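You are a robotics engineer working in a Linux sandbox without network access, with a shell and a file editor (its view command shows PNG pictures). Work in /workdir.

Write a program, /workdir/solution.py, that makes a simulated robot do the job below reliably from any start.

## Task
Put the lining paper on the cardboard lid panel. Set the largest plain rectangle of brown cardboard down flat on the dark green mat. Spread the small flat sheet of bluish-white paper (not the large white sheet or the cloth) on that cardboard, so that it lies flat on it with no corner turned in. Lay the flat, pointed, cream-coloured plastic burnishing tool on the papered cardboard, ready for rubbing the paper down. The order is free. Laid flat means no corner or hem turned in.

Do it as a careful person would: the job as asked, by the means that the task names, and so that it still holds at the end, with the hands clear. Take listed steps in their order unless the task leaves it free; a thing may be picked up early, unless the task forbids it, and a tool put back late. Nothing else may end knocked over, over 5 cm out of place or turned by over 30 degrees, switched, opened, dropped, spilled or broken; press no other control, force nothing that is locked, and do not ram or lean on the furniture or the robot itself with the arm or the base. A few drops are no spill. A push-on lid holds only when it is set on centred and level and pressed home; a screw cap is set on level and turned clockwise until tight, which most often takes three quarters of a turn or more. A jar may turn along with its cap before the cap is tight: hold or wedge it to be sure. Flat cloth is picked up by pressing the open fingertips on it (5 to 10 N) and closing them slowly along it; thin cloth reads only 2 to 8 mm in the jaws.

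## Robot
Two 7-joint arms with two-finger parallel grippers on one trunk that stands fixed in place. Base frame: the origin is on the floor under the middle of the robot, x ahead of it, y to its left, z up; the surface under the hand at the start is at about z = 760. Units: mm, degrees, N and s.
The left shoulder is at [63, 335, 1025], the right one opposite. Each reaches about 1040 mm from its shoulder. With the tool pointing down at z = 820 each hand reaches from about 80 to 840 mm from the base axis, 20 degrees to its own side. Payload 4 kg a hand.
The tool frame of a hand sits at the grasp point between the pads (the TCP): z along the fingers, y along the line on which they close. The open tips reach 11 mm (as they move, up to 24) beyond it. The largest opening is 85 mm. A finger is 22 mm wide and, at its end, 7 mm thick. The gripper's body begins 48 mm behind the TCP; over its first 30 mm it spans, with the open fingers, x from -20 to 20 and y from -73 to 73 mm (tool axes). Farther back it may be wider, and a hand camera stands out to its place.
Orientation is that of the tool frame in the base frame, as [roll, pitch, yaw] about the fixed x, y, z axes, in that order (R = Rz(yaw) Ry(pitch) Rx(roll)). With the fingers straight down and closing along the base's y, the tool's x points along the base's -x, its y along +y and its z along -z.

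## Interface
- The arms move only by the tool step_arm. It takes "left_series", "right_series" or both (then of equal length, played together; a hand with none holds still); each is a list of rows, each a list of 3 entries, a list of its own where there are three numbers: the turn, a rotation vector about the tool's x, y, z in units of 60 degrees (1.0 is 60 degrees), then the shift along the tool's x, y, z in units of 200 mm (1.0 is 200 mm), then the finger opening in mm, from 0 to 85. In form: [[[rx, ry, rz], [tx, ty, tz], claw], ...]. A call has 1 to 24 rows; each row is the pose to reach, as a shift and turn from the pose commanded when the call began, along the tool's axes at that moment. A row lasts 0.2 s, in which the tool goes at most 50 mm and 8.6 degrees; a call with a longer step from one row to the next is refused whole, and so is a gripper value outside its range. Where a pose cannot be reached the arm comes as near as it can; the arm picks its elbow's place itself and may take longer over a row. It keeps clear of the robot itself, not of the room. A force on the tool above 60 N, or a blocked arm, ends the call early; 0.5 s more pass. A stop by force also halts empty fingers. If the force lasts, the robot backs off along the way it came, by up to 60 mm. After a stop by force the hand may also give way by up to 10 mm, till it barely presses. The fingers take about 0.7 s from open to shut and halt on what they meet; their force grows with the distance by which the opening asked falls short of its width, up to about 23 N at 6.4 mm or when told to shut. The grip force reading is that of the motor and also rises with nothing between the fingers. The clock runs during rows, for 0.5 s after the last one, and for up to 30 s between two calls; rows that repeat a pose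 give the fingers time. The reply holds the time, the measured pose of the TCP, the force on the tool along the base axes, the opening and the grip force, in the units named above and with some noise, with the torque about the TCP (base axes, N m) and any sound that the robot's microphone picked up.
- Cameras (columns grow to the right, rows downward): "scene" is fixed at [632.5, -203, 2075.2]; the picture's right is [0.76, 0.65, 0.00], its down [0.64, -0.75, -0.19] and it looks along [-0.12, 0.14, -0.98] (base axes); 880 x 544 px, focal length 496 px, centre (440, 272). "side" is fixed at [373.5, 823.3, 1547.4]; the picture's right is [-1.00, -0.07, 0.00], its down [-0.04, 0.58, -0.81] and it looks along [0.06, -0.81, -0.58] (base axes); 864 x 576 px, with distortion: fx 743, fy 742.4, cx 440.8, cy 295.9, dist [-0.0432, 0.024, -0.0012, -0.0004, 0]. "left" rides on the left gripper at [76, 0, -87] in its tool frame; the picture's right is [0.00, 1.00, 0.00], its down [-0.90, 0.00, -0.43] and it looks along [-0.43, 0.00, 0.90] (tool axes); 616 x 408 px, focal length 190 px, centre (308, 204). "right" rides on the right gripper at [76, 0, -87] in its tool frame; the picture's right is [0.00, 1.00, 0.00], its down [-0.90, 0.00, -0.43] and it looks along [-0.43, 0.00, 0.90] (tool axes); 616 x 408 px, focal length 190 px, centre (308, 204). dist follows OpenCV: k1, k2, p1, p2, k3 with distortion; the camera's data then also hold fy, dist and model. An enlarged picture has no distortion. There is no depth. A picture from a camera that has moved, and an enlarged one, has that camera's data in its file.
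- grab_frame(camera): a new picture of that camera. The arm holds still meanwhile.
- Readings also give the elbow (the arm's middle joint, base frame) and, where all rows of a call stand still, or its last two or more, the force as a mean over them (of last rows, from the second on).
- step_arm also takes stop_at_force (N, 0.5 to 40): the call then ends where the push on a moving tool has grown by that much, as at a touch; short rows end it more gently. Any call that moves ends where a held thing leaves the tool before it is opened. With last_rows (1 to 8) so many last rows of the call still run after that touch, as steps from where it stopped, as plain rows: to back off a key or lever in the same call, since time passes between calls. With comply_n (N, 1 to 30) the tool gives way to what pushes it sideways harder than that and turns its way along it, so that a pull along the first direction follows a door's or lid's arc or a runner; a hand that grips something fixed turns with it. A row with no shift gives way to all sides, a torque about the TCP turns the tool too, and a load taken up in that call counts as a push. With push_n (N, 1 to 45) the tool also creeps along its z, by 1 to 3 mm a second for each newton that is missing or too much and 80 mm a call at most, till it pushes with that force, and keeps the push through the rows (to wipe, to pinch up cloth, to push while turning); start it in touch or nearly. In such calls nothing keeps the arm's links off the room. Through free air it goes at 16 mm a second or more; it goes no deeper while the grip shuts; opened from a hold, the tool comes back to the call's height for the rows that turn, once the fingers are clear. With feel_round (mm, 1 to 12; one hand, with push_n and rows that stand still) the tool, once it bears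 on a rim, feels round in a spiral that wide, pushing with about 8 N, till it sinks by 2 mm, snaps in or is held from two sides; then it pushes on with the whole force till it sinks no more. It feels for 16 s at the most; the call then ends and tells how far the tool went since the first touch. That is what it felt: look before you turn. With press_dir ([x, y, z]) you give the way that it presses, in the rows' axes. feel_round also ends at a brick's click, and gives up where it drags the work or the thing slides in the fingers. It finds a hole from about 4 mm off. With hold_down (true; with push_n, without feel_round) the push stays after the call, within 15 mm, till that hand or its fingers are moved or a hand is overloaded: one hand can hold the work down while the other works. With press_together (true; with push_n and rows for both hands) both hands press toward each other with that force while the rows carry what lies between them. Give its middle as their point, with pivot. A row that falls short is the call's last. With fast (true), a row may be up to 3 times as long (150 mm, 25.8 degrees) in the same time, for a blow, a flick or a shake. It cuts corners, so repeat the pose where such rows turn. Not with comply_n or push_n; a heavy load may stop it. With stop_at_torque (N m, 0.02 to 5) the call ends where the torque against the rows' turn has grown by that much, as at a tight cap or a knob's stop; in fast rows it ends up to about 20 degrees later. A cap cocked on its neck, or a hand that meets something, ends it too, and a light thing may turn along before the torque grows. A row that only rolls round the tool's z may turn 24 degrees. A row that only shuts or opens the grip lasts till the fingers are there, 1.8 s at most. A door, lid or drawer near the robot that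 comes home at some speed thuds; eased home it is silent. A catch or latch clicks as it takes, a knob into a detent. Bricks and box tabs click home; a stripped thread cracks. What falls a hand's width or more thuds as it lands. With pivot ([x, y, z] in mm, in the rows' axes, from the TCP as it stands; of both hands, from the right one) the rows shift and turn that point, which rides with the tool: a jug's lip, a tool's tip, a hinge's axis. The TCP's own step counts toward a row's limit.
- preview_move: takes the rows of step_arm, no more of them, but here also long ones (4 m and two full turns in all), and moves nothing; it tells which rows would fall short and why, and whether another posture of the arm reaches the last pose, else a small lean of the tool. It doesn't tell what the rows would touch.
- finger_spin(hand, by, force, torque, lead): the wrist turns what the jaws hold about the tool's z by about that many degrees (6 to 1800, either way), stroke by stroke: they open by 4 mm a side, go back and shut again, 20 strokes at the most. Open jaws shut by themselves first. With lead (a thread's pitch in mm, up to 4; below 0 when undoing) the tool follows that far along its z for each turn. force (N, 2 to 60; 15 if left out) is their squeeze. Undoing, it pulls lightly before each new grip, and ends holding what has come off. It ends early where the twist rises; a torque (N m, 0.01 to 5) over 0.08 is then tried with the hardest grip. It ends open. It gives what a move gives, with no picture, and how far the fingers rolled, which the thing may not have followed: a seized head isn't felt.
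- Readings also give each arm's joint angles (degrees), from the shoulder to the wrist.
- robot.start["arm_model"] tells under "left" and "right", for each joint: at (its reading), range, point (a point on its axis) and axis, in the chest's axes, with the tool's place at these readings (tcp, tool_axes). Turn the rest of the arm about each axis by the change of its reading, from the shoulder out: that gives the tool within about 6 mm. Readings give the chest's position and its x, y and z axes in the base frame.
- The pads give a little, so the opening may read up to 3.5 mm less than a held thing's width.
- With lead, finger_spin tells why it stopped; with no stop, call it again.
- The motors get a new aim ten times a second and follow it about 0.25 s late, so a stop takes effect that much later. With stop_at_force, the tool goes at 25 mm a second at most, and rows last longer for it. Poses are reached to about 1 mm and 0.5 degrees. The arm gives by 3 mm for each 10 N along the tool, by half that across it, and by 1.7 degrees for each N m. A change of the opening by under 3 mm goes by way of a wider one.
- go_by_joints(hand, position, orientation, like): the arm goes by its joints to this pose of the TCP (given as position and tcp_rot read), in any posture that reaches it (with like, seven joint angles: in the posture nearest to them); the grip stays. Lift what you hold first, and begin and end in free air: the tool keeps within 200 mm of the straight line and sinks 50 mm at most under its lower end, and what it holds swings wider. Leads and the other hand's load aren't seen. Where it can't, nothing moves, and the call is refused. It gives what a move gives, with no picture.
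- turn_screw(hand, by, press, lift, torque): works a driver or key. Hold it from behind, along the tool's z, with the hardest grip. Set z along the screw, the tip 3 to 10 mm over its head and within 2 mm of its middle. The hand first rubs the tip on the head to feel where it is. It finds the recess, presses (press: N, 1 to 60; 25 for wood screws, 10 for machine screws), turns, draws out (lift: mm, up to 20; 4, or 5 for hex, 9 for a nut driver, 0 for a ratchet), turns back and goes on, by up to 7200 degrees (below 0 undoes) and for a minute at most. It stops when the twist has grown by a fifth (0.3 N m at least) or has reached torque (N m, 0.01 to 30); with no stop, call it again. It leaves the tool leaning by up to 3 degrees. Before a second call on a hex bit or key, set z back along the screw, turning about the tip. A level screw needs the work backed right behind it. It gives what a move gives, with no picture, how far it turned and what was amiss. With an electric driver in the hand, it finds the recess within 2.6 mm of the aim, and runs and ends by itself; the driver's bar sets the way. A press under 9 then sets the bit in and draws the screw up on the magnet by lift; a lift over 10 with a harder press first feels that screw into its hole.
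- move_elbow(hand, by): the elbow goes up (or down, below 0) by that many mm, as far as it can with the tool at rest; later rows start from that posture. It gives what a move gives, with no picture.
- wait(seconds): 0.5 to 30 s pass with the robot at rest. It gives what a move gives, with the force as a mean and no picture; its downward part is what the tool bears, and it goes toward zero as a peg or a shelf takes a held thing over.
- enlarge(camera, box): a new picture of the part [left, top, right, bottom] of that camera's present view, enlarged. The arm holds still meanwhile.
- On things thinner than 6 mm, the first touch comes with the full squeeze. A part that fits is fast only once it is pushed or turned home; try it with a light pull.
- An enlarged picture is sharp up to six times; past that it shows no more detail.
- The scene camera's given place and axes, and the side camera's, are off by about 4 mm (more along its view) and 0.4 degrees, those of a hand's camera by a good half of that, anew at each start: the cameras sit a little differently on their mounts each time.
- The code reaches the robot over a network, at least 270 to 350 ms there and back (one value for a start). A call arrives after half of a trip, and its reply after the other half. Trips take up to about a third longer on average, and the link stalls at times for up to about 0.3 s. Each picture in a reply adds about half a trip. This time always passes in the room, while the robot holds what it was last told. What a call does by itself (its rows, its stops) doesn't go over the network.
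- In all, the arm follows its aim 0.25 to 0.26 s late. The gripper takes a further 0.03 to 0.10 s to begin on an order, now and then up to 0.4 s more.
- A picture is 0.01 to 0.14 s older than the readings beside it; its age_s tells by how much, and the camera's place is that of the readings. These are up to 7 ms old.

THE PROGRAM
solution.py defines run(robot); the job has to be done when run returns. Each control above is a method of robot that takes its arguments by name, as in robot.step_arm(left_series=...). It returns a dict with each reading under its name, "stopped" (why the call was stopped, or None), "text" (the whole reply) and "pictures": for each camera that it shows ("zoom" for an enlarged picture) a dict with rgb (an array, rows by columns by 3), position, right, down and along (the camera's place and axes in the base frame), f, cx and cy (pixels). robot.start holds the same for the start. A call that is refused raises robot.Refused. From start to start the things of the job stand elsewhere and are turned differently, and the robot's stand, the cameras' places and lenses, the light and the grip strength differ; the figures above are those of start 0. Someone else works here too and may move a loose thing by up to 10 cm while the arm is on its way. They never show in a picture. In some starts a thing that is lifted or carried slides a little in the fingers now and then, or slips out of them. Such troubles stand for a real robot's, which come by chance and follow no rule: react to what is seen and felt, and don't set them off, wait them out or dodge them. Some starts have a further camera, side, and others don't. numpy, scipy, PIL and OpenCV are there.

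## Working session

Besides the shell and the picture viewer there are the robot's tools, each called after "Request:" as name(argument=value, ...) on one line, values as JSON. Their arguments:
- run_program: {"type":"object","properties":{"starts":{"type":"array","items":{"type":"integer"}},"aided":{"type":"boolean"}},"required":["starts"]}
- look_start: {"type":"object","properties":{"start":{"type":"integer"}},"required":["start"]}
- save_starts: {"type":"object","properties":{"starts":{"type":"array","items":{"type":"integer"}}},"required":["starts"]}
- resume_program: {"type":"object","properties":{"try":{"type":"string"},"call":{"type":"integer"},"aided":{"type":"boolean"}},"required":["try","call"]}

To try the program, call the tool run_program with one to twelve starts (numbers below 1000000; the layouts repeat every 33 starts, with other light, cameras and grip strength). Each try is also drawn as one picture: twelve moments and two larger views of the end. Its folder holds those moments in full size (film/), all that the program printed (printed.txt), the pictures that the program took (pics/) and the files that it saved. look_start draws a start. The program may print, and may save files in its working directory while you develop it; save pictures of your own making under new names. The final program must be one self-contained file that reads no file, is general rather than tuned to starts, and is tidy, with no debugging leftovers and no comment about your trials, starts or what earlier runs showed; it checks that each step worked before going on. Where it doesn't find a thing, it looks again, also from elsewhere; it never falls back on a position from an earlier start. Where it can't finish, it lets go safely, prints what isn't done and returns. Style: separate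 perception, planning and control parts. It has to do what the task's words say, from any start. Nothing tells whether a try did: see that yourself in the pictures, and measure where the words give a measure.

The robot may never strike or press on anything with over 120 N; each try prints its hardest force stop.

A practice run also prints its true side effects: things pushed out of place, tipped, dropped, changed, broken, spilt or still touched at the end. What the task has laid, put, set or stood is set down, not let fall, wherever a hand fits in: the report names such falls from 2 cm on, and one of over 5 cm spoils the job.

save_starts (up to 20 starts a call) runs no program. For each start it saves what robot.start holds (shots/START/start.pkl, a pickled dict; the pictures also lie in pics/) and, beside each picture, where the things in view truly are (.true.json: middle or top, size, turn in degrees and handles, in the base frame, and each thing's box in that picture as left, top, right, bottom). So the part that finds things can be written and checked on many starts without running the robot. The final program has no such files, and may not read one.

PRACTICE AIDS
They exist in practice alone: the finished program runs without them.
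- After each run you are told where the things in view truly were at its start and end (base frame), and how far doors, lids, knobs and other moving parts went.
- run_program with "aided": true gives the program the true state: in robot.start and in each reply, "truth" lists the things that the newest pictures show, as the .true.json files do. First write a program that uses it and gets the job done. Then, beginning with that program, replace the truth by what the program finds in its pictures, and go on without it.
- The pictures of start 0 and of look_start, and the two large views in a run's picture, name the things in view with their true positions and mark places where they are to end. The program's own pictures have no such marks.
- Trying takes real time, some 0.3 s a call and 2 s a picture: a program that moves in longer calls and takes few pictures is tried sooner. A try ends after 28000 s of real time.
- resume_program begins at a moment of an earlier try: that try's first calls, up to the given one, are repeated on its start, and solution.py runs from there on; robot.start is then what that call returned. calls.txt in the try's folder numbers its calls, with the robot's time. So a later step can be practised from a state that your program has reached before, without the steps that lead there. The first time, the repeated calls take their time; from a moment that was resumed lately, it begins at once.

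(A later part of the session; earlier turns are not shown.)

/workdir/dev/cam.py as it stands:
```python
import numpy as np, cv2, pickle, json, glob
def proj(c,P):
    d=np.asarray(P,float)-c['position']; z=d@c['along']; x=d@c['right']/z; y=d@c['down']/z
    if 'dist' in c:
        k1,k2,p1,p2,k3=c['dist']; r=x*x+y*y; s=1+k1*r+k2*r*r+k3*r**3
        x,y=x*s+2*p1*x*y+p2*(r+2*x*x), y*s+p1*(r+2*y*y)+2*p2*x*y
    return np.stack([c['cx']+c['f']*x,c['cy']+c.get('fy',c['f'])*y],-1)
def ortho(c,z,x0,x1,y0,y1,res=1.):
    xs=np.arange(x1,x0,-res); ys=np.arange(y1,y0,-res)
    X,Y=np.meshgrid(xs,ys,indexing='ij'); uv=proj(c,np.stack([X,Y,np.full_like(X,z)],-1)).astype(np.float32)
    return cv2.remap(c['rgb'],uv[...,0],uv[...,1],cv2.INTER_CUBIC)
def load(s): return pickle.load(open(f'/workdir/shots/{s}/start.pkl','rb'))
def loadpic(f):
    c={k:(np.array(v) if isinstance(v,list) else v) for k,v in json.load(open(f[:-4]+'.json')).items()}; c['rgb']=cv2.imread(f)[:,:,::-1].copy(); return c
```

```bash
cd /workdir; cat src/b_perc.py
```

```text
# ======================================================================================
# Perception
# ======================================================================================

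def ramp(value, zero, one):
    return np.clip((value - zero) / (one - zero), 0, 1)


def between(value, zero_low, one_low, one_high, zero_high):
    return np.minimum(ramp(value, zero_low, one_low), ramp(value, zero_high, one_high))


def looks_brown(c):
    return between(c.blue, -1.25, -0.95, -0.5, -0.25) * between(c.green, -0.12, -0.03, 0.18, 0.3)


def looks_dark_green(c):
    return between(c.green_over_red, 0.04, 0.12, 0.35, 0.44) * ramp(c.green, 0.08, 0.16) * ramp(c.blue, 0.0, 0.15)


def looks_white(c):
    tint = between(c.blue, -0.22, -0.12, 0.25, 0.38) * between(c.green, -0.12, -0.06, 0.1, 0.16)
    return np.maximum(c.pale * tint, c.glaring)


def looks_cream(c):
    tint = between(c.blue, -0.42, -0.3, -0.05, 0.03) * between(c.green, -0.06, -0.02, 0.1, 0.16)
    return np.maximum(c.pale * tint, c.glaring)


def lightness(c):
    return c.light


def creaminess(c):
    return c.light / 3 - c.blue * 2 / 3


def looks_like_table(c):
    return c.pale * between(c.blue, -0.1, -0.04, 0.12, 0.2) * between(c.green, -0.1, -0.05, 0.05, 0.1)


class Thing:
    """A flat thing, known by its colour and its convex outline. Its own x runs along its length.

    A pale thing's colour is too near the table's to tell them apart in uneven light;
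    its accent is the quality in which it exceeds the table right beside it.
    Its support is the share of its rim that must be seen to tell it from other things.
    """

    def __init__(self, name, looks, outline, thickness, support, accent=None):
        self.name, self.looks, self.thickness, self.support, self.accent = name, looks, thickness, support, accent
        self.corners = np.array([(x, y, 0.0) for x, y in outline])
        self.half = self.corners.max(0)[:2]
        self.radius = np.linalg.norm(self.corners, axis=1).max()
        self.symmetric = all((-x, -y) in outline for x, y in outline)
        sides = np.roll(self.corners, -1, axis=0) - self.corners
        self.side_normals = np.cross(unit(sides), UP)
        counts = (np.linalg.norm(sides, axis=1) * 16 / self.radius).astype(int)
        self.normals = np.repeat(self.side_normals, counts, axis=0)
        self.rim = np.array([corner + side * (i + 0.5) / count
                             for corner, side, count in zip(self.corners, sides, counts) for i in range(count)])

    def depth_inside(self, pose, points):
        """How far points lie inside the outline; negative outside."""
        limits = (self.corners * self.side_normals).sum(1)
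        return (limits - pose.inverse().apply(points) @ self.side_normals.T).min(-1)


def rectangle(length, width):
    return [(length / 2, -width / 2), (length / 2, width / 2), (-length / 2, width / 2), (-length / 2, -width / 2)]


MAT = Thing("mat", looks_dark_green, [(221, -153), (217, 121), (-40, 153), (-202, 154), (-223, -153)],
            thickness=5, support=0.45)
PANEL = Thing("panel", looks_brown, rectangle(265, 175), thickness=4, support=0.7)
PAPER = Thing("paper", looks_white, rectangle(146, 118), thickness=0.5, support=0.7, accent=lightness)
BURNISHER = Thing("burnisher", looks_cream, [(41, -12), (77, -2), (77, 2), (41, 12), (-68, 12), (-68, -12)],
                  thickness=9, support=0.85, accent=creaminess)
STACK = (MAT, PANEL, PAPER, BURNISHER)      # as they are to lie, from the bottom up


class Colours:
    """Log colour ratios of a picture, taken against the tint of the bare table."""

    def __init__(self, rgb, table_tint):
        smooth = cv2.GaussianBlur(np.asarray(rgb, np.float32), (0, 0), 0.9)
        red, green, blue = np.moveaxis(np.log(smooth + 4) - np.float32(table_tint), -1, 0)
        red_clips, green_clips, blue_clips = np.moveaxis(smooth > 250, -1, 0)
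        self.light = (red + green + blue) / 3
        self.blue = np.select([green_clips, blue_clips, red_clips],
                              [blue - red, 2 * (green - red), 2 * (blue - green)], blue - red)
        self.green = green - (red + blue) / 2
        self.clipped = red_clips | green_clips | blue_clips
        self.glaring = red_clips & green_clips & blue_clips
        white = np.percentile(self.light, 95)
        self.pale = ramp(self.light - white, -0.8, -0.55)
        self.green_over_red = np.exp(green - white) - np.exp(red - white)


class Camera:
    """A pinhole camera; its axes are the picture's right, down and along."""

    def __init__(self, data):
        self.pose = Pose(data["position"], np.column_stack([data["right"], data["down"], data["along"]]))
        self.f = data["f"]
        self.centre = np.array([data["cx"], data["cy"]])
        self.size = np.array(data["rgb"].shape[1::-1])

    def project(self, points):
        local = self.pose.inverse().apply(points)
        return self.centre + self.f * local[..., :2] / np.maximum(local[..., 2:], 1e-3)

    def rays(self, step):
        u, v = np.meshgrid(*(np.arange(step / 2, n, step) for n in self.size))
        local = np.dstack([(u - self.centre[0]) / self.f, (v - self.centre[1]) / self.f, np.ones_like(u)])
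        return unit(local @ self.pose.R.T)


def hidden_by_fingers(origin, rays, tool, opening):
    """Which rays of a hand's own camera meet its fingers or its body."""
    start, rays = tool.inverse().apply(origin), rays @ tool.R
    slope = np.minimum(rays[..., 0], -1e-6)
    front_z = start[2] + rays[..., 2] * (FINGER_HALF_WIDTH + 1 - start[0]) / slope
    back_y = start[1] + rays[..., 1] * (-FINGER_HALF_WIDTH - start[0]) / slope
    through_gap = (np.abs(back_y) < opening / 2 - 3) & (front_z > -20)
    return (front_z < finger_reach(opening) + 3) & ~through_gap


def hidden_by_arm(origin, rays, joints):
    """Which rays pass through an arm, taken as a chain of balls."""
    hidden = np.zeros(rays.shape[:-1], bool)
    for a, b in zip(joints, joints[1:]):
        for ball in np.linspace(a, b, 9) - origin:
            along = rays @ ball
            hidden |= (along > 0) & (ball @ ball - along ** 2 < 62 ** 2)
    return hidden


class Picture:
    """A picture that can be read at points in space; where it shows nothing it reads NaN."""

    def __init__(self, name, data, table_tint, arms):
        self.camera = Camera(data)
        self.colours = Colours(data["rgb"], table_tint)
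        self.maps = {}
        origin, rays = self.camera.pose.p, self.camera.rays(4)
        hidden = np.zeros(rays.shape[:2], bool)
        for arm in arms:
            if arm.hand == name:
                hidden |= hidden_by_fingers(origin, rays, arm.pose, arm.opening)
            else:
                hidden |= hidden_by_arm(origin, rays, arm.joint_points)
        self.hidden = cv2.resize(hidden.astype(np.uint8), tuple(map(int, self.camera.size))) > 0

    def read(self, looks, points):
        if looks not in self.maps:
            self.maps[looks] = np.where(self.hidden, np.nan, looks(self.colours))
        u, v = np.moveaxis(self.camera.project(points) - 0.5, -1, 0)
        return ndimage.map_coordinates(self.maps[looks], [v, u], order=1, cval=np.nan)


def grid_over(area, cell, z):
    x, y = np.meshgrid(np.arange(area[0], area[1], cell), np.arange(area[2], area[3], cell), indexing="ij")
    return np.dstack([x, y, np.full_like(x, z)])


def mean_of_known(values, axis, otherwise):
    known = np.isfinite(values).sum(axis)
    return np.where(known > 0, np.nansum(values, axis) / np.maximum(known, 1), otherwise)


def table_tint(picture):
    """The table's log red, green and blue: those of the brighter, unclipped half of the work area."""
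    points = grid_over(WORK_AREA, 10, TABLE_Z)
    light = picture.read(lambda c: np.where(c.clipped, np.nan, c.light), points)
    bright = points[light > np.nanmedian(light)]
    blue, green = (np.nanmedian(picture.read(ratio, bright)) for ratio in (lambda c: c.blue, lambda c: c.green))
    return -blue / 2, green, blue / 2


def template(thing, yaw, cell):
    """A filter that answers 1 where the outline is filled and a band round it is empty."""
    band = max(10.0, thing.half[1] / 4) / cell
    middle = int(thing.radius / cell + band) + 2
    inside = np.zeros((2 * middle + 1,) * 2, np.uint8)
    corners = (thing.corners @ yawed(yaw).T)[:, 1::-1] / cell + middle
    cv2.fillPoly(inside, [np.round(corners * 16).astype(np.int32)], 1, shift=4)
    around = (cv2.distanceTransform(1 - inside, cv2.DIST_L2, 3) <= band) & (inside == 0)
    return (inside / inside.sum() - around / around.sum()).astype(np.float32)


def votes_for(thing, picture, grid, cell):
    """How much each cell speaks for the thing, from -0.5 to 0.5."""
    colour = picture.read(thing.looks, grid)
    if thing.accent is None:
        return colour - 0.5
    accent, weights = picture.read(thing.accent, grid), np.nan_to_num(picture.read(looks_white, grid))
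    total, weight = (ndimage.gaussian_filter(np.nan_to_num(a), 22 / cell) for a in (accent * weights, weights))
    excess = accent - total / np.maximum(weight, 1e-6)
    return np.minimum(np.tanh(excess / 0.025) / 2, colour - 0.5)


def match_outline(thing, pictures, area, heights, count=1):
    """The level poses, best first, at which the thing's outline fits its colour in the pictures."""
    cell = float(np.clip(thing.half[1] / 14, 2.5, 8))
    yaws = np.arange(0, 180 if thing.symmetric else 360, 6.0)
    templates = [template(thing, yaw, cell) for yaw in yaws]
    found = []
    for z in heights:
        grid = grid_over(area, cell, z)
        seen = np.array([votes_for(thing, picture, grid, cell) for picture in pictures])
        votes = mean_of_known(seen, 0, 0).astype(np.float32)
        scores = np.array([cv2.filter2D(votes, -1, t, borderType=cv2.BORDER_CONSTANT) for t in templates])
        best = scores.max(0)
        for _ in range(count):
            i, j = np.unravel_index(best.argmax(), best.shape)
            found.append((best[i, j], Pose(grid[i, j], yawed(yaws[scores[:, i, j].argmax()]))))
            best[np.linalg.norm(grid - grid[i, j], axis=-1) < thing.half[0]] = -1
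    found.sort(key=lambda entry: -entry[0])
    return [pose for score, pose in found[:count] if score > 0.25]


def edge_offsets(picture, thing, points, normals, reach):
    """Along each outward normal, where the thing ends and how sharply (NaN where unseen)."""
    width, step = 8, 0.5
    offsets = np.arange(-reach - width * step, reach + (width + 1) * step, step)
    spots = points[:, None] + offsets[:, None] * normals[:, None]
    weights = np.r_[np.arange(1, width + 1), 0, -np.arange(width, 0, -1)] / (width * (width + 1) / 2)
    colour = sliding_window_view(picture.read(thing.looks, spots), len(weights), axis=1)
    drops = colour @ weights
    if thing.accent:
        accent = sliding_window_view(picture.read(thing.accent, spots), len(weights), axis=1)
        drops = np.maximum(drops, np.tanh(accent @ weights / 0.12) * colour[..., :width].mean(-1))
    best = np.nan_to_num(drops, nan=-2).argmax(1)
    seen = np.isfinite(drops[:, drops.shape[1] // 2])
    return offsets[width + best], np.where(seen, drops[np.arange(len(best)), best], np.nan)


def fit_outline(thing, pose, pictures, level, edge):
    """Fit the outline to the edges in the pictures. Gives the pose and the share of the rim found.

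    Paper that hangs out over the table's edge droops, so that part of it is left out.
    """
    free = [0, 1, 5] if level else [0, 1, 2, 3, 4, 5]
    borne = (edge.inverse().apply(pose.apply(thing.rim))[:, 0] > 0) | (thing is not PAPER)
    for reach in (10, 6, 3) if level else (30, 20, 10, 6, 4):
        points, normals = pose.apply(thing.rim[borne]), thing.normals[borne] @ pose.R.T
        rows, gaps, seen = [], [], 0
        for picture in pictures:
            offsets, drops = edge_offsets(picture, thing, points, normals, reach)
            seen += np.isfinite(drops).sum()
            sight = points + offsets[:, None] * normals - picture.camera.pose.p
            planes = unit(np.cross(sight, np.cross(pose.R[:, 2], normals)))
            sharp = np.nan_to_num(drops) > 0.25
            rows.append(np.hstack([planes, np.cross(points - pose.p, planes) / thing.radius])[sharp][:, free])
            gaps.append((offsets * (planes * normals).sum(1))[sharp])
        rows, gaps = np.vstack(rows), np.concatenate(gaps)
        if len(gaps) < len(thing.rim) / 4:
            return pose, 0.0
        change = np.zeros(6)
        for scale in np.geomspace(reach, max(reach / 4, 1.5), 6):
            weighted = rows.T / (1 + ((gaps - rows @ change[free]) / scale) ** 2)
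            change[free] = np.linalg.solve(weighted @ rows + 0.05 * np.eye(len(free)), weighted @ gaps)
        pose = Pose(pose.p + change[:3], Rotation.from_rotvec(change[3:] / thing.radius).as_matrix() @ pose.R)
    on_rim = np.abs(gaps - rows @ change[free]) < max(2.5, thing.half[1] / 25)
    return pose, on_rim.sum() / max(seen, 0.85 * borne.sum(), 0.6 * len(borne))


def locate(thing, guess, pictures, level, edge):
    """The best fit of the outline in the neighbourhood of a guess, and the share of the rim found."""
    area = np.repeat(guess.p[:2], 2) + (thing.radius + 60) * np.array([-1, 1, -1, 1])
    starts = [guess] + match_outline(thing, pictures, area, [guess.p[2]], count=2)
    if not thing.symmetric:
        starts += [start.turned(180) for start in starts]
    expected, *others = (fit_outline(thing, start, pictures, level, edge) for start in starts)
    return max([expected] + [fit for fit in others if fit[1] > expected[1] + 0.12], key=lambda fit: fit[1])


def is_filled(thing, pose, picture):
    """Whether the thing's colour fills its outline, which a strip of bare table between two things does not."""
    return mean_of_known(picture.read(thing.looks, pose.apply(thing.rim * [0.9, 0.6, 0])), 0, 0) > 0.7


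def corner_turned_in(paper, picture):
    """Whether cardboard shows where a corner of the paper should be."""
    insets = np.array([(5, 5, 0), (4, 9, 0), (9, 4, 0)])
    spots = PAPER.corners[:, None] - np.sign(PAPER.corners[:, None]) * insets
    return bool((mean_of_known(picture.read(PANEL.looks, paper.apply(spots)), 1, 0) > 0.6).any())


def match_table_edge(pictures, guess, reach, span):
    """The table's near edge as a pose whose x points onto the table, or None."""
    offsets = np.arange(-reach, reach + 1.0)
    local = np.dstack(np.meshgrid(offsets, np.linspace(-span, span, 60), [0.0]))
    best, sharpest = None, 0.2
    for angle in np.arange(-6, 6.1, 0.5):
        line = guess.turned(angle)
        seen = np.array([picture.read(looks_like_table, line.apply(local)) for picture in pictures])
        profile = mean_of_known(seen, (0, 1), np.nan)
        rise = np.nan_to_num(ndimage.gaussian_filter1d(profile, 3, order=1, mode="nearest") * 7.5)
        if rise.max() > sharpest:
            best, sharpest = line @ Pose([offsets[rise.argmax()], 0, 0]), rise.max()
    return best


class TableMap:
    """Which cells of the work area are bare table."""

    CELL = 5.0

    def __init__(self, pictures, edge):
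        self.points = grid_over(WORK_AREA, self.CELL, TABLE_Z)
        seen = np.array([picture.read(looks_like_table, self.points) for picture in pictures])
        self.inland = edge.inverse().apply(self.points)[..., 0]
        taken = (np.nan_to_num(seen).max(0) < 0.5) & (self.inland > 12)
        self.taken = ndimage.binary_opening(taken, np.ones((2, 2)))

    def cell_of(self, point):
        index = np.round((point[:2] - self.points[0, 0, :2]) / self.CELL).astype(int)
        return tuple(np.clip(index, 0, np.array(self.taken.shape) - 1))

    def erase(self, thing, pose):
        self.taken &= thing.depth_inside(pose, self.points) < -12

    def add(self, thing, pose):
        self.taken |= thing.depth_inside(pose, self.points) > -self.CELL

    def clearance(self):
        return ndimage.distance_transform_edt(~self.taken) * self.CELL


class Eyes:
    """Takes the pictures. Close-ups are sharper and exposed for what they show."""

    def __init__(self, robot, arms):
        self.robot, self.arms = robot, arms
        self.cameras, self.mounts, self.tints = {}, {}, {}
        for name in ("right", "left", "scene"):
            data = robot.start["pictures"][name]
            self.cameras[name] = Camera(data)
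            self.tints[name] = table_tint(Picture(name, data, (0, 0, 0), arms.values()))
            if name in arms:
                self.mounts[name] = arms[name].pose.inverse() @ self.cameras[name].pose

    def _picture(self, name, data):
        return Picture(name, data, self.tints[name], self.arms.values())

    def overview(self):
        return [self._picture(name, self.robot.grab_frame(camera=name)["pictures"][name]) for name in self.cameras]

    def close_ups(self, names, points):
        """Enlarged pictures of the points from those of the cameras that have them in view."""
        pictures = []
        for name in names:
            camera = self.cameras[name]
            if name in self.arms:
                camera.pose = self.arms[name].pose @ self.mounts[name]
            pixels = camera.project(points)
            low, high = np.maximum(pixels.min(0), 0), np.minimum(pixels.max(0), camera.size)
            if (high - low).min() >= 12:
                box = [int(value) for value in (*low, *high)]
                pictures.append(self._picture(name, self.robot.enlarge(camera=name, box=box)["pictures"]["zoom"]))
        return pictures

    def close_ups_of(self, names, thing, pose, margin=35):
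        return self.close_ups(names, pose.apply(thing.corners + margin * np.sign(thing.corners)))


class Scene:
    """Where the things and the table's edge were last seen. A pose is that of a thing's middle."""

    def __init__(self, eyes):
        self.eyes = eyes
        self.poses = {}
        self.edge = None
        self.paper_is_folded = False

    def search(self):
        """Look all over the table for whatever has no known place."""
        pictures = self.eyes.overview()
        if self.edge is None:
            self.edge = match_table_edge(pictures, Pose([300, 0, TABLE_Z]), 170, 400)
        for thing in STACK:
            if thing not in self.poses and self.edge is not None:
                any(self.measure(thing, [camera], guess)
                    for guess in self.guesses(thing, pictures) for camera in self.eyes.cameras)

    def guesses(self, thing, pictures):
        """Where a thing may lie: by all cameras together, by each alone, and on what belongs below it."""
        area = (self.edge.p[0], *WORK_AREA[1:])
        heights = TABLE_Z + 4 + (np.arange(0, 240, 35) if thing is PANEL else np.zeros(1))
        tried = []
        for views in (pictures, *zip(pictures)):
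            for guess in match_outline(thing, views, area, heights, count=len(views)):
                if all(np.linalg.norm(guess.p - other.p) > 30 for other in tried):
                    tried.append(guess)
                    yield guess
        yield from (self.poses[below] for below in STACK[:STACK.index(thing)][-1:] if below in self.poses)

    def find_again(self, thing, cameras):
        """Measure a thing where it was last seen, or else search for it. Gives its pose, or None."""
        if thing not in self.poses or not any(self.measure(thing, [camera]) for camera in cameras):
            self.poses.pop(thing, None)
            self.search()
        return self.poses.get(thing)

    def measure(self, thing, cameras, guess=None):
        """Find a thing in close-ups round its supposed place; keep and return its pose, or None."""
        guess = guess or self.poses[thing]
        level = not (thing is PANEL and self.is_raised(guess))
        for _ in range(2):
            guess = self.resting(thing, guess) if level else guess
            pictures = self.eyes.close_ups_of(cameras, thing, guess)
            if not pictures:
                return None
            pose, support = locate(thing, guess, pictures, level, self.edge)
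            found = support >= self.support_needed(thing, pose) and pose.p[2] > TABLE_Z - 15
            if support < 0.3 or (found and guess.agrees_with(pose.facing(guess.yaw), 25, 15)):
                break
            guess = pose
        if not found or (thing is BURNISHER and not is_filled(thing, pose, pictures[0])):
            return None
        if thing is PAPER:
            self.paper_is_folded = corner_turned_in(pose, pictures[0])
        self.poses[thing] = pose
        return pose

    def support_needed(self, thing, pose):
        """The share of its rim that must be found; a partial view is enough to confirm a known place."""
        known = self.poses.get(thing)
        confirms = known and known.agrees_with(pose.facing(known.yaw), 20, 8)
        return min(thing.support, 0.58) if confirms else thing.support

    def measure_edge(self, camera, near):
        """Place the table's edge exactly, from a close-up of the stretch near a point."""
        guess = self.edge @ Pose([0, self.edge.inverse().apply(near)[1], 0])
        pictures = self.eyes.close_ups([camera], guess.apply([(x, y, 0) for x in (-40, 80) for y in (-170, 170)]))
        edge = match_table_edge(pictures, guess, 25, 160) if pictures else None
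        if edge is None:
            raise Trouble("the table's edge cannot be made out")
        self.edge = edge

    def table_map(self):
        return TableMap(self.eyes.overview(), self.edge)

    @staticmethod
    def is_raised(pose):
        return pose.p[2] > TABLE_Z + 22

    def resting(self, thing, pose):
        """The pose made level, at the height of whatever is known to lie under its middle."""
        z = TABLE_Z
        for below in STACK[:STACK.index(thing)]:
            place = self.poses.get(below)
            if place and not self.is_raised(place) and below.depth_inside(place, pose.p) > 0:
                z = max(z, place.p[2] + below.thickness / 2)
        return Pose([*pose.p[:2], z + thing.thickness / 2], yawed(pose.yaw))

    def lies_on(self, thing, below):
        """Whether a thing's middle is over the one that belongs below it."""
        return below.depth_inside(self.poses[below], self.poses[thing].p) > 0

    def margin(self, thing, below):
        """How far a thing's outline keeps inside that of the one below it."""
        return below.depth_inside(self.poses[below], self.poses[thing].apply(thing.corners)).min()
```

```bash
cd /workdir; cat dev/build.sh; ls dev; ls runs | tail -30; cat dev/hooks.py 2>/dev/null | head -100; sed -n 60,125p runs/020_start128/calls.txt | cut -c1-200
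```

```text
#!/bin/bash
cd /workdir; cat src/a_head.py src/b_perc.py src/c_plan.py src/d_ctrl.py src/e_job.py > final.py
cp final.py solution.py; for f in "$@"; do cat dev/$f.py >> solution.py; done; python3 -m py_compile solution.py && wc -l final.py
_f.py
build.sh
cam.py
chk.py
col.py
e1.py
e2.py
e3.py
e4.py
e5.py
e6.py
e7.py
e8.py
faults.py
hooks.py
inner.py
kin.py
kinc.py
lib0.py
m.png
m0.png
maps.py
mc.py
mkfaults.py
mont.py
moved.py
pic.py
post.py
post2.py
post3.py
quiet.py
rank.py
replay.py
show.py
sol_018.py
sol_020.py
summ.py
t1.py
tm.py
tp.py
tv.py
018_start73
018_start78
018_start80
018_start81
018_start82
018_start83
018_start86
018_start90
018_start91
018_start92
018_start93
018_start94
019_start0
019_start28
019_start3
019_start55
019_start80
019_start83
020_start100
020_start106
020_start113
020_start116
020_start121
020_start123
020_start125
020_start128
020_start129
020_start130
020_start131
020_start99

# ---- dev hooks
import builtins, traceback
np.set_printoptions(precision=1, suppress=True, linewidth=170)
_f=open('log.txt','w'); _T={}
def log(*a): builtins.print(*a,file=_f,flush=True)
def print(*a): builtins.print(*a); log('>>',*a)
def _truth(r):
    for x in (r.get('truth') or []):
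        if 'top' not in x: _T[x['name']]=x
    return r
class _Robot:
    def __init__(s,r): s._r=r; s.start=_truth(r.start); s.Refused=r.Refused; s.n=0
    def __getattr__(s,k):
        f=getattr(s._r,k)
        def g(**kw):
            r=_truth(f(**kw)); s.n+=1
            if k in('step_arm','go_by_joints'):
                h='left' if 'left_series' in kw or kw.get('hand')=='left' else 'right'
                st=[x.name for x in traceback.extract_stack() if x.name not in('<module>','run','do','g','_call','play','move','_run') and x.filename==__file__][-2:] if '__file__' in globals() else ''
                log(f"{s.n} {h[0]} {'/'.join(st)} t={r['t']:.0f} p={np.array(r[h+'_position'])} rot={np.round(r[h+'_tcp_rot'])} w={r[h+'_grip_width']} gf={r[h+'_finger_force']} F={r[h+'_wrist_force']} q={np.round(r[h+'_joint angles'])} el={np.round(r[h+'_elbow'])}"+(f" STOP {r['stopped'][:150]}" if r['stopped'] else ''))
            elif k=='preview_move': log(s.n,'preview',r['text'][:200])
            return r
        return g
_NM={'mat':'craft mat','panel':'lid panel','paper':'lining paper','burnisher':'burnisher'}
_fit=fit_outline; _sup=[]
def fit_outline(*a,**k):
    r=_fit(*a,**k); _sup.append(round(float(r[1]),2)); return r
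_measure=Scene.measure
def _m(s,thing,cams,*a,**k):
    _sup.clear(); p=_measure(s,thing,cams,*a,**k); t=_T.get(_NM[thing.name])
    e=''
    if p is not None and t:
        c=p.apply([4.5,0,0]) if thing is BURNISHER else p.p
        e=f"err={c-t['centre']} dyaw={wrap(p.yaw-t['yaw'],180) if 'yaw' in t else 0:.1f}"
    log(f"  {s.eyes.robot.n} SEE {thing.name} {list(cams)} sup={_sup}",None if p is None else f"{p.p} yaw={p.yaw:.1f} tilt={np.degrees(np.arccos(min(1,p.R[2,2]))):.1f}",e, '' if p is not None or not t else f"TRUE {t['centre']} {t.get('yaw')} {t.get('tilt')} {t.get('corners')}")
    return p
Scene.measure=_m
_me=Scene.measure_edge
def _e(s,*a,**k):
    b=s.edge; _me(s,*a,**k); log('  EDGE',b.p,round(b.yaw,1),'->',s.edge.p,round(s.edge.yaw,1))
Scene.measure_edge=_e
_run=run
def run(robot):
    try: _run(_Robot(robot))
    except Exception: log(traceback.format_exc()); raise
60 109.2 s grab_frame
61 109.7 s grab_frame
62 110.3 s preview_move
63 116.0 s step_arm
64 116.4 s enlarge
65 119.3 s step_arm
66 119.6 s enlarge
67 121.3 s step_arm
68 123.5 s step_arm
69 124.6 s step_arm
70 126.3 s step_arm
71 129.0 s step_arm
72 135.0 s step_arm
73 136.8 s step_arm
74 140.0 s step_arm
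75 143.3 s step_arm
76 144.4 s step_arm
77 145.6 s step_arm
78 147.8 s step_arm
79 151.1 s step_arm
80 151.5 s enlarge
81 152.9 s step_arm
82 156.3 s step_arm
83 156.7 s enlarge
84 157.3 s grab_frame
85 157.9 s grab_frame
86 158.4 s grab_frame
87 159.1 s enlarge
88 159.8 s enlarge
89 162.9 s step_arm
90 163.3 s enlarge
91 166.4 s step_arm
92 169.3 s step_arm
93 170.5 s step_arm
94 172.6 s step_arm
95 176.6 s step_arm
96 178.2 s step_arm
97 179.3 s step_arm
98 179.6 s grab_frame
99 180.2 s grab_frame
100 180.7 s grab_frame
101 181.5 s enlarge
102 182.2 s enlarge
103 183.9 s enlarge
104 184.9 s enlarge
105 187.4 s enlarge
106 188.1 s enlarge
107 188.8 s enlarge
108 190.3 s step_arm
109 192.4 s step_arm
110 192.8 s enlarge
111 193.4 s grab_frame
112 193.9 s grab_frame
113 194.5 s grab_frame
114 195.1 s enlarge
115 195.8 s enlarge
116 196.5 s enlarge
117 199.0 s step_arm
118 199.3 s enlarge
119 202.4 s step_arm
120 205.3 s step_arm
121 206.6 s step_arm
122 207.7 s step_arm
123 210.8 s step_arm
124 212.3 s step_arm
125 213.3 s step_arm
```

```bash
cd /workdir; echo 'Job.MOST_STEPS=5' > dev/short.py; dev/build.sh hooks short; cat dev/maps.py; cat dev/pic.py; cat dev/kin.py | head -80
```

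```text
1249 final.py
import sys; sys.path[:0]=['/workdir','/workdir/dev']
from final import *
from cam import loadpic
from pic import pic
def tint(run,name):
    d=loadpic(f'{run}/pics/000_{name}.png'); return table_tint(Picture(name,d,(0,0,0),[]))
if __name__=='__main__':
    out=[]
    for a in sys.argv[1:]:
        run,n,cam,th=a.split(':'); run='/workdir/runs/'+run.replace('_','_start'); d=loadpic(pic(run,int(n))); t=tint(run,cam); c=Colours(d['rgb'],t)
        looks={'m':MAT,'p':PANEL,'w':PAPER,'b':BURNISHER}[th].looks
        g=lambda x,lo,hi: np.repeat((ramp(x,lo,hi)*255).astype(np.uint8)[...,None],3,2)
        ims=[d['rgb'][:,:,::-1],g(looks(c),0,1),g(c.blue,-.2,.3) if th in'wb' else g(c.blue,-1.2,1.8),g(c.green,-.2,.2) if th in 'wb' else g(c.green,0,1)]
        out.append(np.hstack([cv2.resize(i,(360,240),interpolation=cv2.INTER_AREA) for i in ims])); h,w=d['rgb'].shape[:2]; print(a,np.round(t,3),np.percentile(d['rgb'].reshape(-1,3),90,axis=0))
    cv2.imwrite('/tmp/m.png',np.vstack(out))
import glob,sys
def pic(run,n):
    """the picture file of call n"""
    calls=[l.split() for l in open(run+'/calls.txt')]
    k=[int(c[0]) for c in calls if c[3] in('enlarge','grab_frame')].index(n)
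    return [f for f in sorted(glob.glob(run+'/pics/*.png')) if '/000_' not in f][k]
if __name__=='__main__':
    for a in sys.argv[1:]:
        r,n=a.split(':'); r=glob.glob(f'/workdir/runs/{r.replace("_","_start")}')[0]
        for m in n.split(','): print(pic(r,int(m)))
import numpy as np, pickle
from scipy.spatial.transform import Rotation as Rot
class Kin:
    def __init__(s, start, hand):
        m=start['arm_model'][hand]
        s.at=np.array(m['at']); s.rng=np.array(m['range']); s.pt=np.array(m['point'])+np.array(start['chest position']); s.ax=np.array(m['axis']); s.ax/=np.linalg.norm(s.ax,axis=1)[:,None]
        s.tcp=np.array(m['tcp'])+np.array(start['chest position']); s.R=np.array(m['tool_axes']).T
    def fk(s,q):
        R=np.eye(3); t=np.zeros(3); P=[];A=[]
        for i in range(7):
            P.append(R@s.pt[i]+t); A.append(R@s.ax[i])
            r=Rot.from_rotvec(s.ax[i]*np.radians(q[i]-s.at[i])).as_matrix()
            t=t+R@(s.pt[i]-r@s.pt[i]); R=R@r
        return R@s.tcp+t, R@s.R, np.array(P), np.array(A)
    def ik(s,p,R,q,it=60):
        q=np.array(q,float)
        for _ in range(it):
            pp,RR,P,A=s.fk(q)
            e=np.r_[(p-pp)/300,Rot.from_matrix(R@RR.T).as_rotvec()]
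            if np.abs(e).max()<1e-3: break
            J=np.vstack([np.cross(A,pp-P).T/300,A.T])
            free=np.ones(7)
            for _ in range(3):
                Jf=J*free
                dq=Jf.T@np.linalg.solve(Jf@Jf.T+1e-3*np.eye(6),e)
                dq=np.degrees(dq); dq*=min(1,15/np.abs(dq).max())
                bad=((q+dq<s.rng[:,0])|(q+dq>s.rng[:,1]))&(free>0)
                if not bad.any(): break
                free[bad]=0
            q=np.clip(q+dq,s.rng[:,0],s.rng[:,1])
        return q,np.abs(e).max(),P[3]
def frame(z,y):
    z=np.array(z,float); z/=np.linalg.norm(z); y=np.array(y,float); y-=z*(y@z); y/=np.linalg.norm(y)
    return np.c_[np.cross(y,z),y,z]
if __name__=='__main__':
    np.set_printoptions(precision=0,suppress=True)
    st=pickle.load(open('shots/0/start.pkl','rb'))
    k=Kin(st,'right')
    for dx,dy in [(0,0),(100,0),(0,-100),(50,50),(0,50)]:
      for sg in (1,-1):
        print(dx,dy,sg)
        q=k.at; p0,R0,_,_=k.fk(q)
        n=np.array([np.sin(np.radians(9)),0,np.cos(np.radians(9))])
        def pit(a,yaw=0):
            a=np.radians(a); return Rot.from_euler('z',yaw,degrees=True).as_matrix()@frame([np.cos(a),0,-np.sin(a)],sg*np.array([np.sin(a),0,np.cos(a)]))
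        W=[([390,80,921],frame([0,1,0],sg*n)),([390,155,921],frame([0,1,0],sg*n)),([390,155,970],frame([0,1,0],sg*n)),([660,-20,970],pit(0)),([660,-20,810],pit(15)),([660,-20,790],pit(50))]
        for p,R in W:
            p=np.array(p,float)+[dx,dy,0]
            rv=Rot.from_matrix(R@R0.T).as_rotvec(); worst=0
            for t in np.linspace(0,1,20):
                q,e,el=k.ik(p0+(p-p0)*t,Rot.from_rotvec(rv*t).as_matrix()@R0,q); worst=max(worst,e)
            print('   ',p,q,round(worst,3),el); p0,R0=p,R
```

Request:
run_program(starts=[128], aided=true)

```text
start 128: the program ran to its end; ended at 264 s after 167 calls; force stops 0; side effects: glue bottle tipped; glue bottle was pushed out of place; picture: runs/021_start128/film.png
truly, at the start (base frame, mm): lid panel middle [469.0, 230.0, 909.0], turned 0.0 degrees; craft mat middle [779.0, -64.0, 764.0], turned -90.0 degrees; lining paper middle [460.0, -100.0, 760.0]; lid panel top [469.0, 230.0, 911.0], turned 0.0 degrees; burnisher middle [306.0, -157.0, 764.0], turned 51.0 degrees; keepsake box lid middle [497.0, 230.0, 888.0], turned to -0.0 degrees (shut 0.0, open 110.0); keepsake box middle [501.0, 230.0, 822.0], turned -90.0 degrees; keepsake box drawer middle [483.0, 230.0, 782.0], slid to -0.0 (shut 0.0, open 95.0)
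truly, at the end (base frame, mm): lid panel middle [765.0, -107.0, 767.0], turned -91.0 degrees; craft mat middle [779.0, -64.0, 764.0], turned -90.0 degrees; lining paper middle [418.0, -58.0, 760.0]; lid panel top [765.0, -107.0, 768.0], turned -91.0 degrees; burnisher middle [323.0, -506.0, 764.0], turned -135.0 degrees; keepsake box lid middle [497.0, 230.0, 888.0], turned to -0.0 degrees (shut 0.0, open 110.0); foam strip middle [614.0, -13.0, 761.0], turned 84.0 degrees; keepsake box middle [501.0, 230.0, 822.0], turned -90.0 degrees; keepsake box drawer middle [483.0, 230.0, 782.0], slid to 0.0 (shut 0.0, open 95.0); bow middle [489.0, -362.0, 765.0], turned -95.0 degrees; paper sheet middle [476.0, 575.0, 760.0]; straightedge middle [696.0, -289.0, 761.0], turned 174.0 degrees; punch lever middle [503.0, 740.0, 825.0], turned to -0.0 degrees (shut 0.0, open 26.0)
truly, parts that move: keepsake box lid turns from 0 (shut) to 110 (open) degrees: -0 at the start, -0 to -0 on the way, -0 at the end; keepsake box drawer slides from 0 (shut) to 95 (open) mm: -0 at the start, -0 to -0 on the way, 0 at the end; punch lever turns from 0 (shut) to 26 (open) degrees: -0 at the start, -0 to -0 on the way, -0 at the end
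Trouble: row 1 steps farther than a row can; nothing moved.
Trouble: row 1 steps farther than a row can; nothing moved.
Trouble: row 1 steps farther than a row can; nothing moved.
Not done: spread the paper on the panel; lay the burnisher on the paper
```

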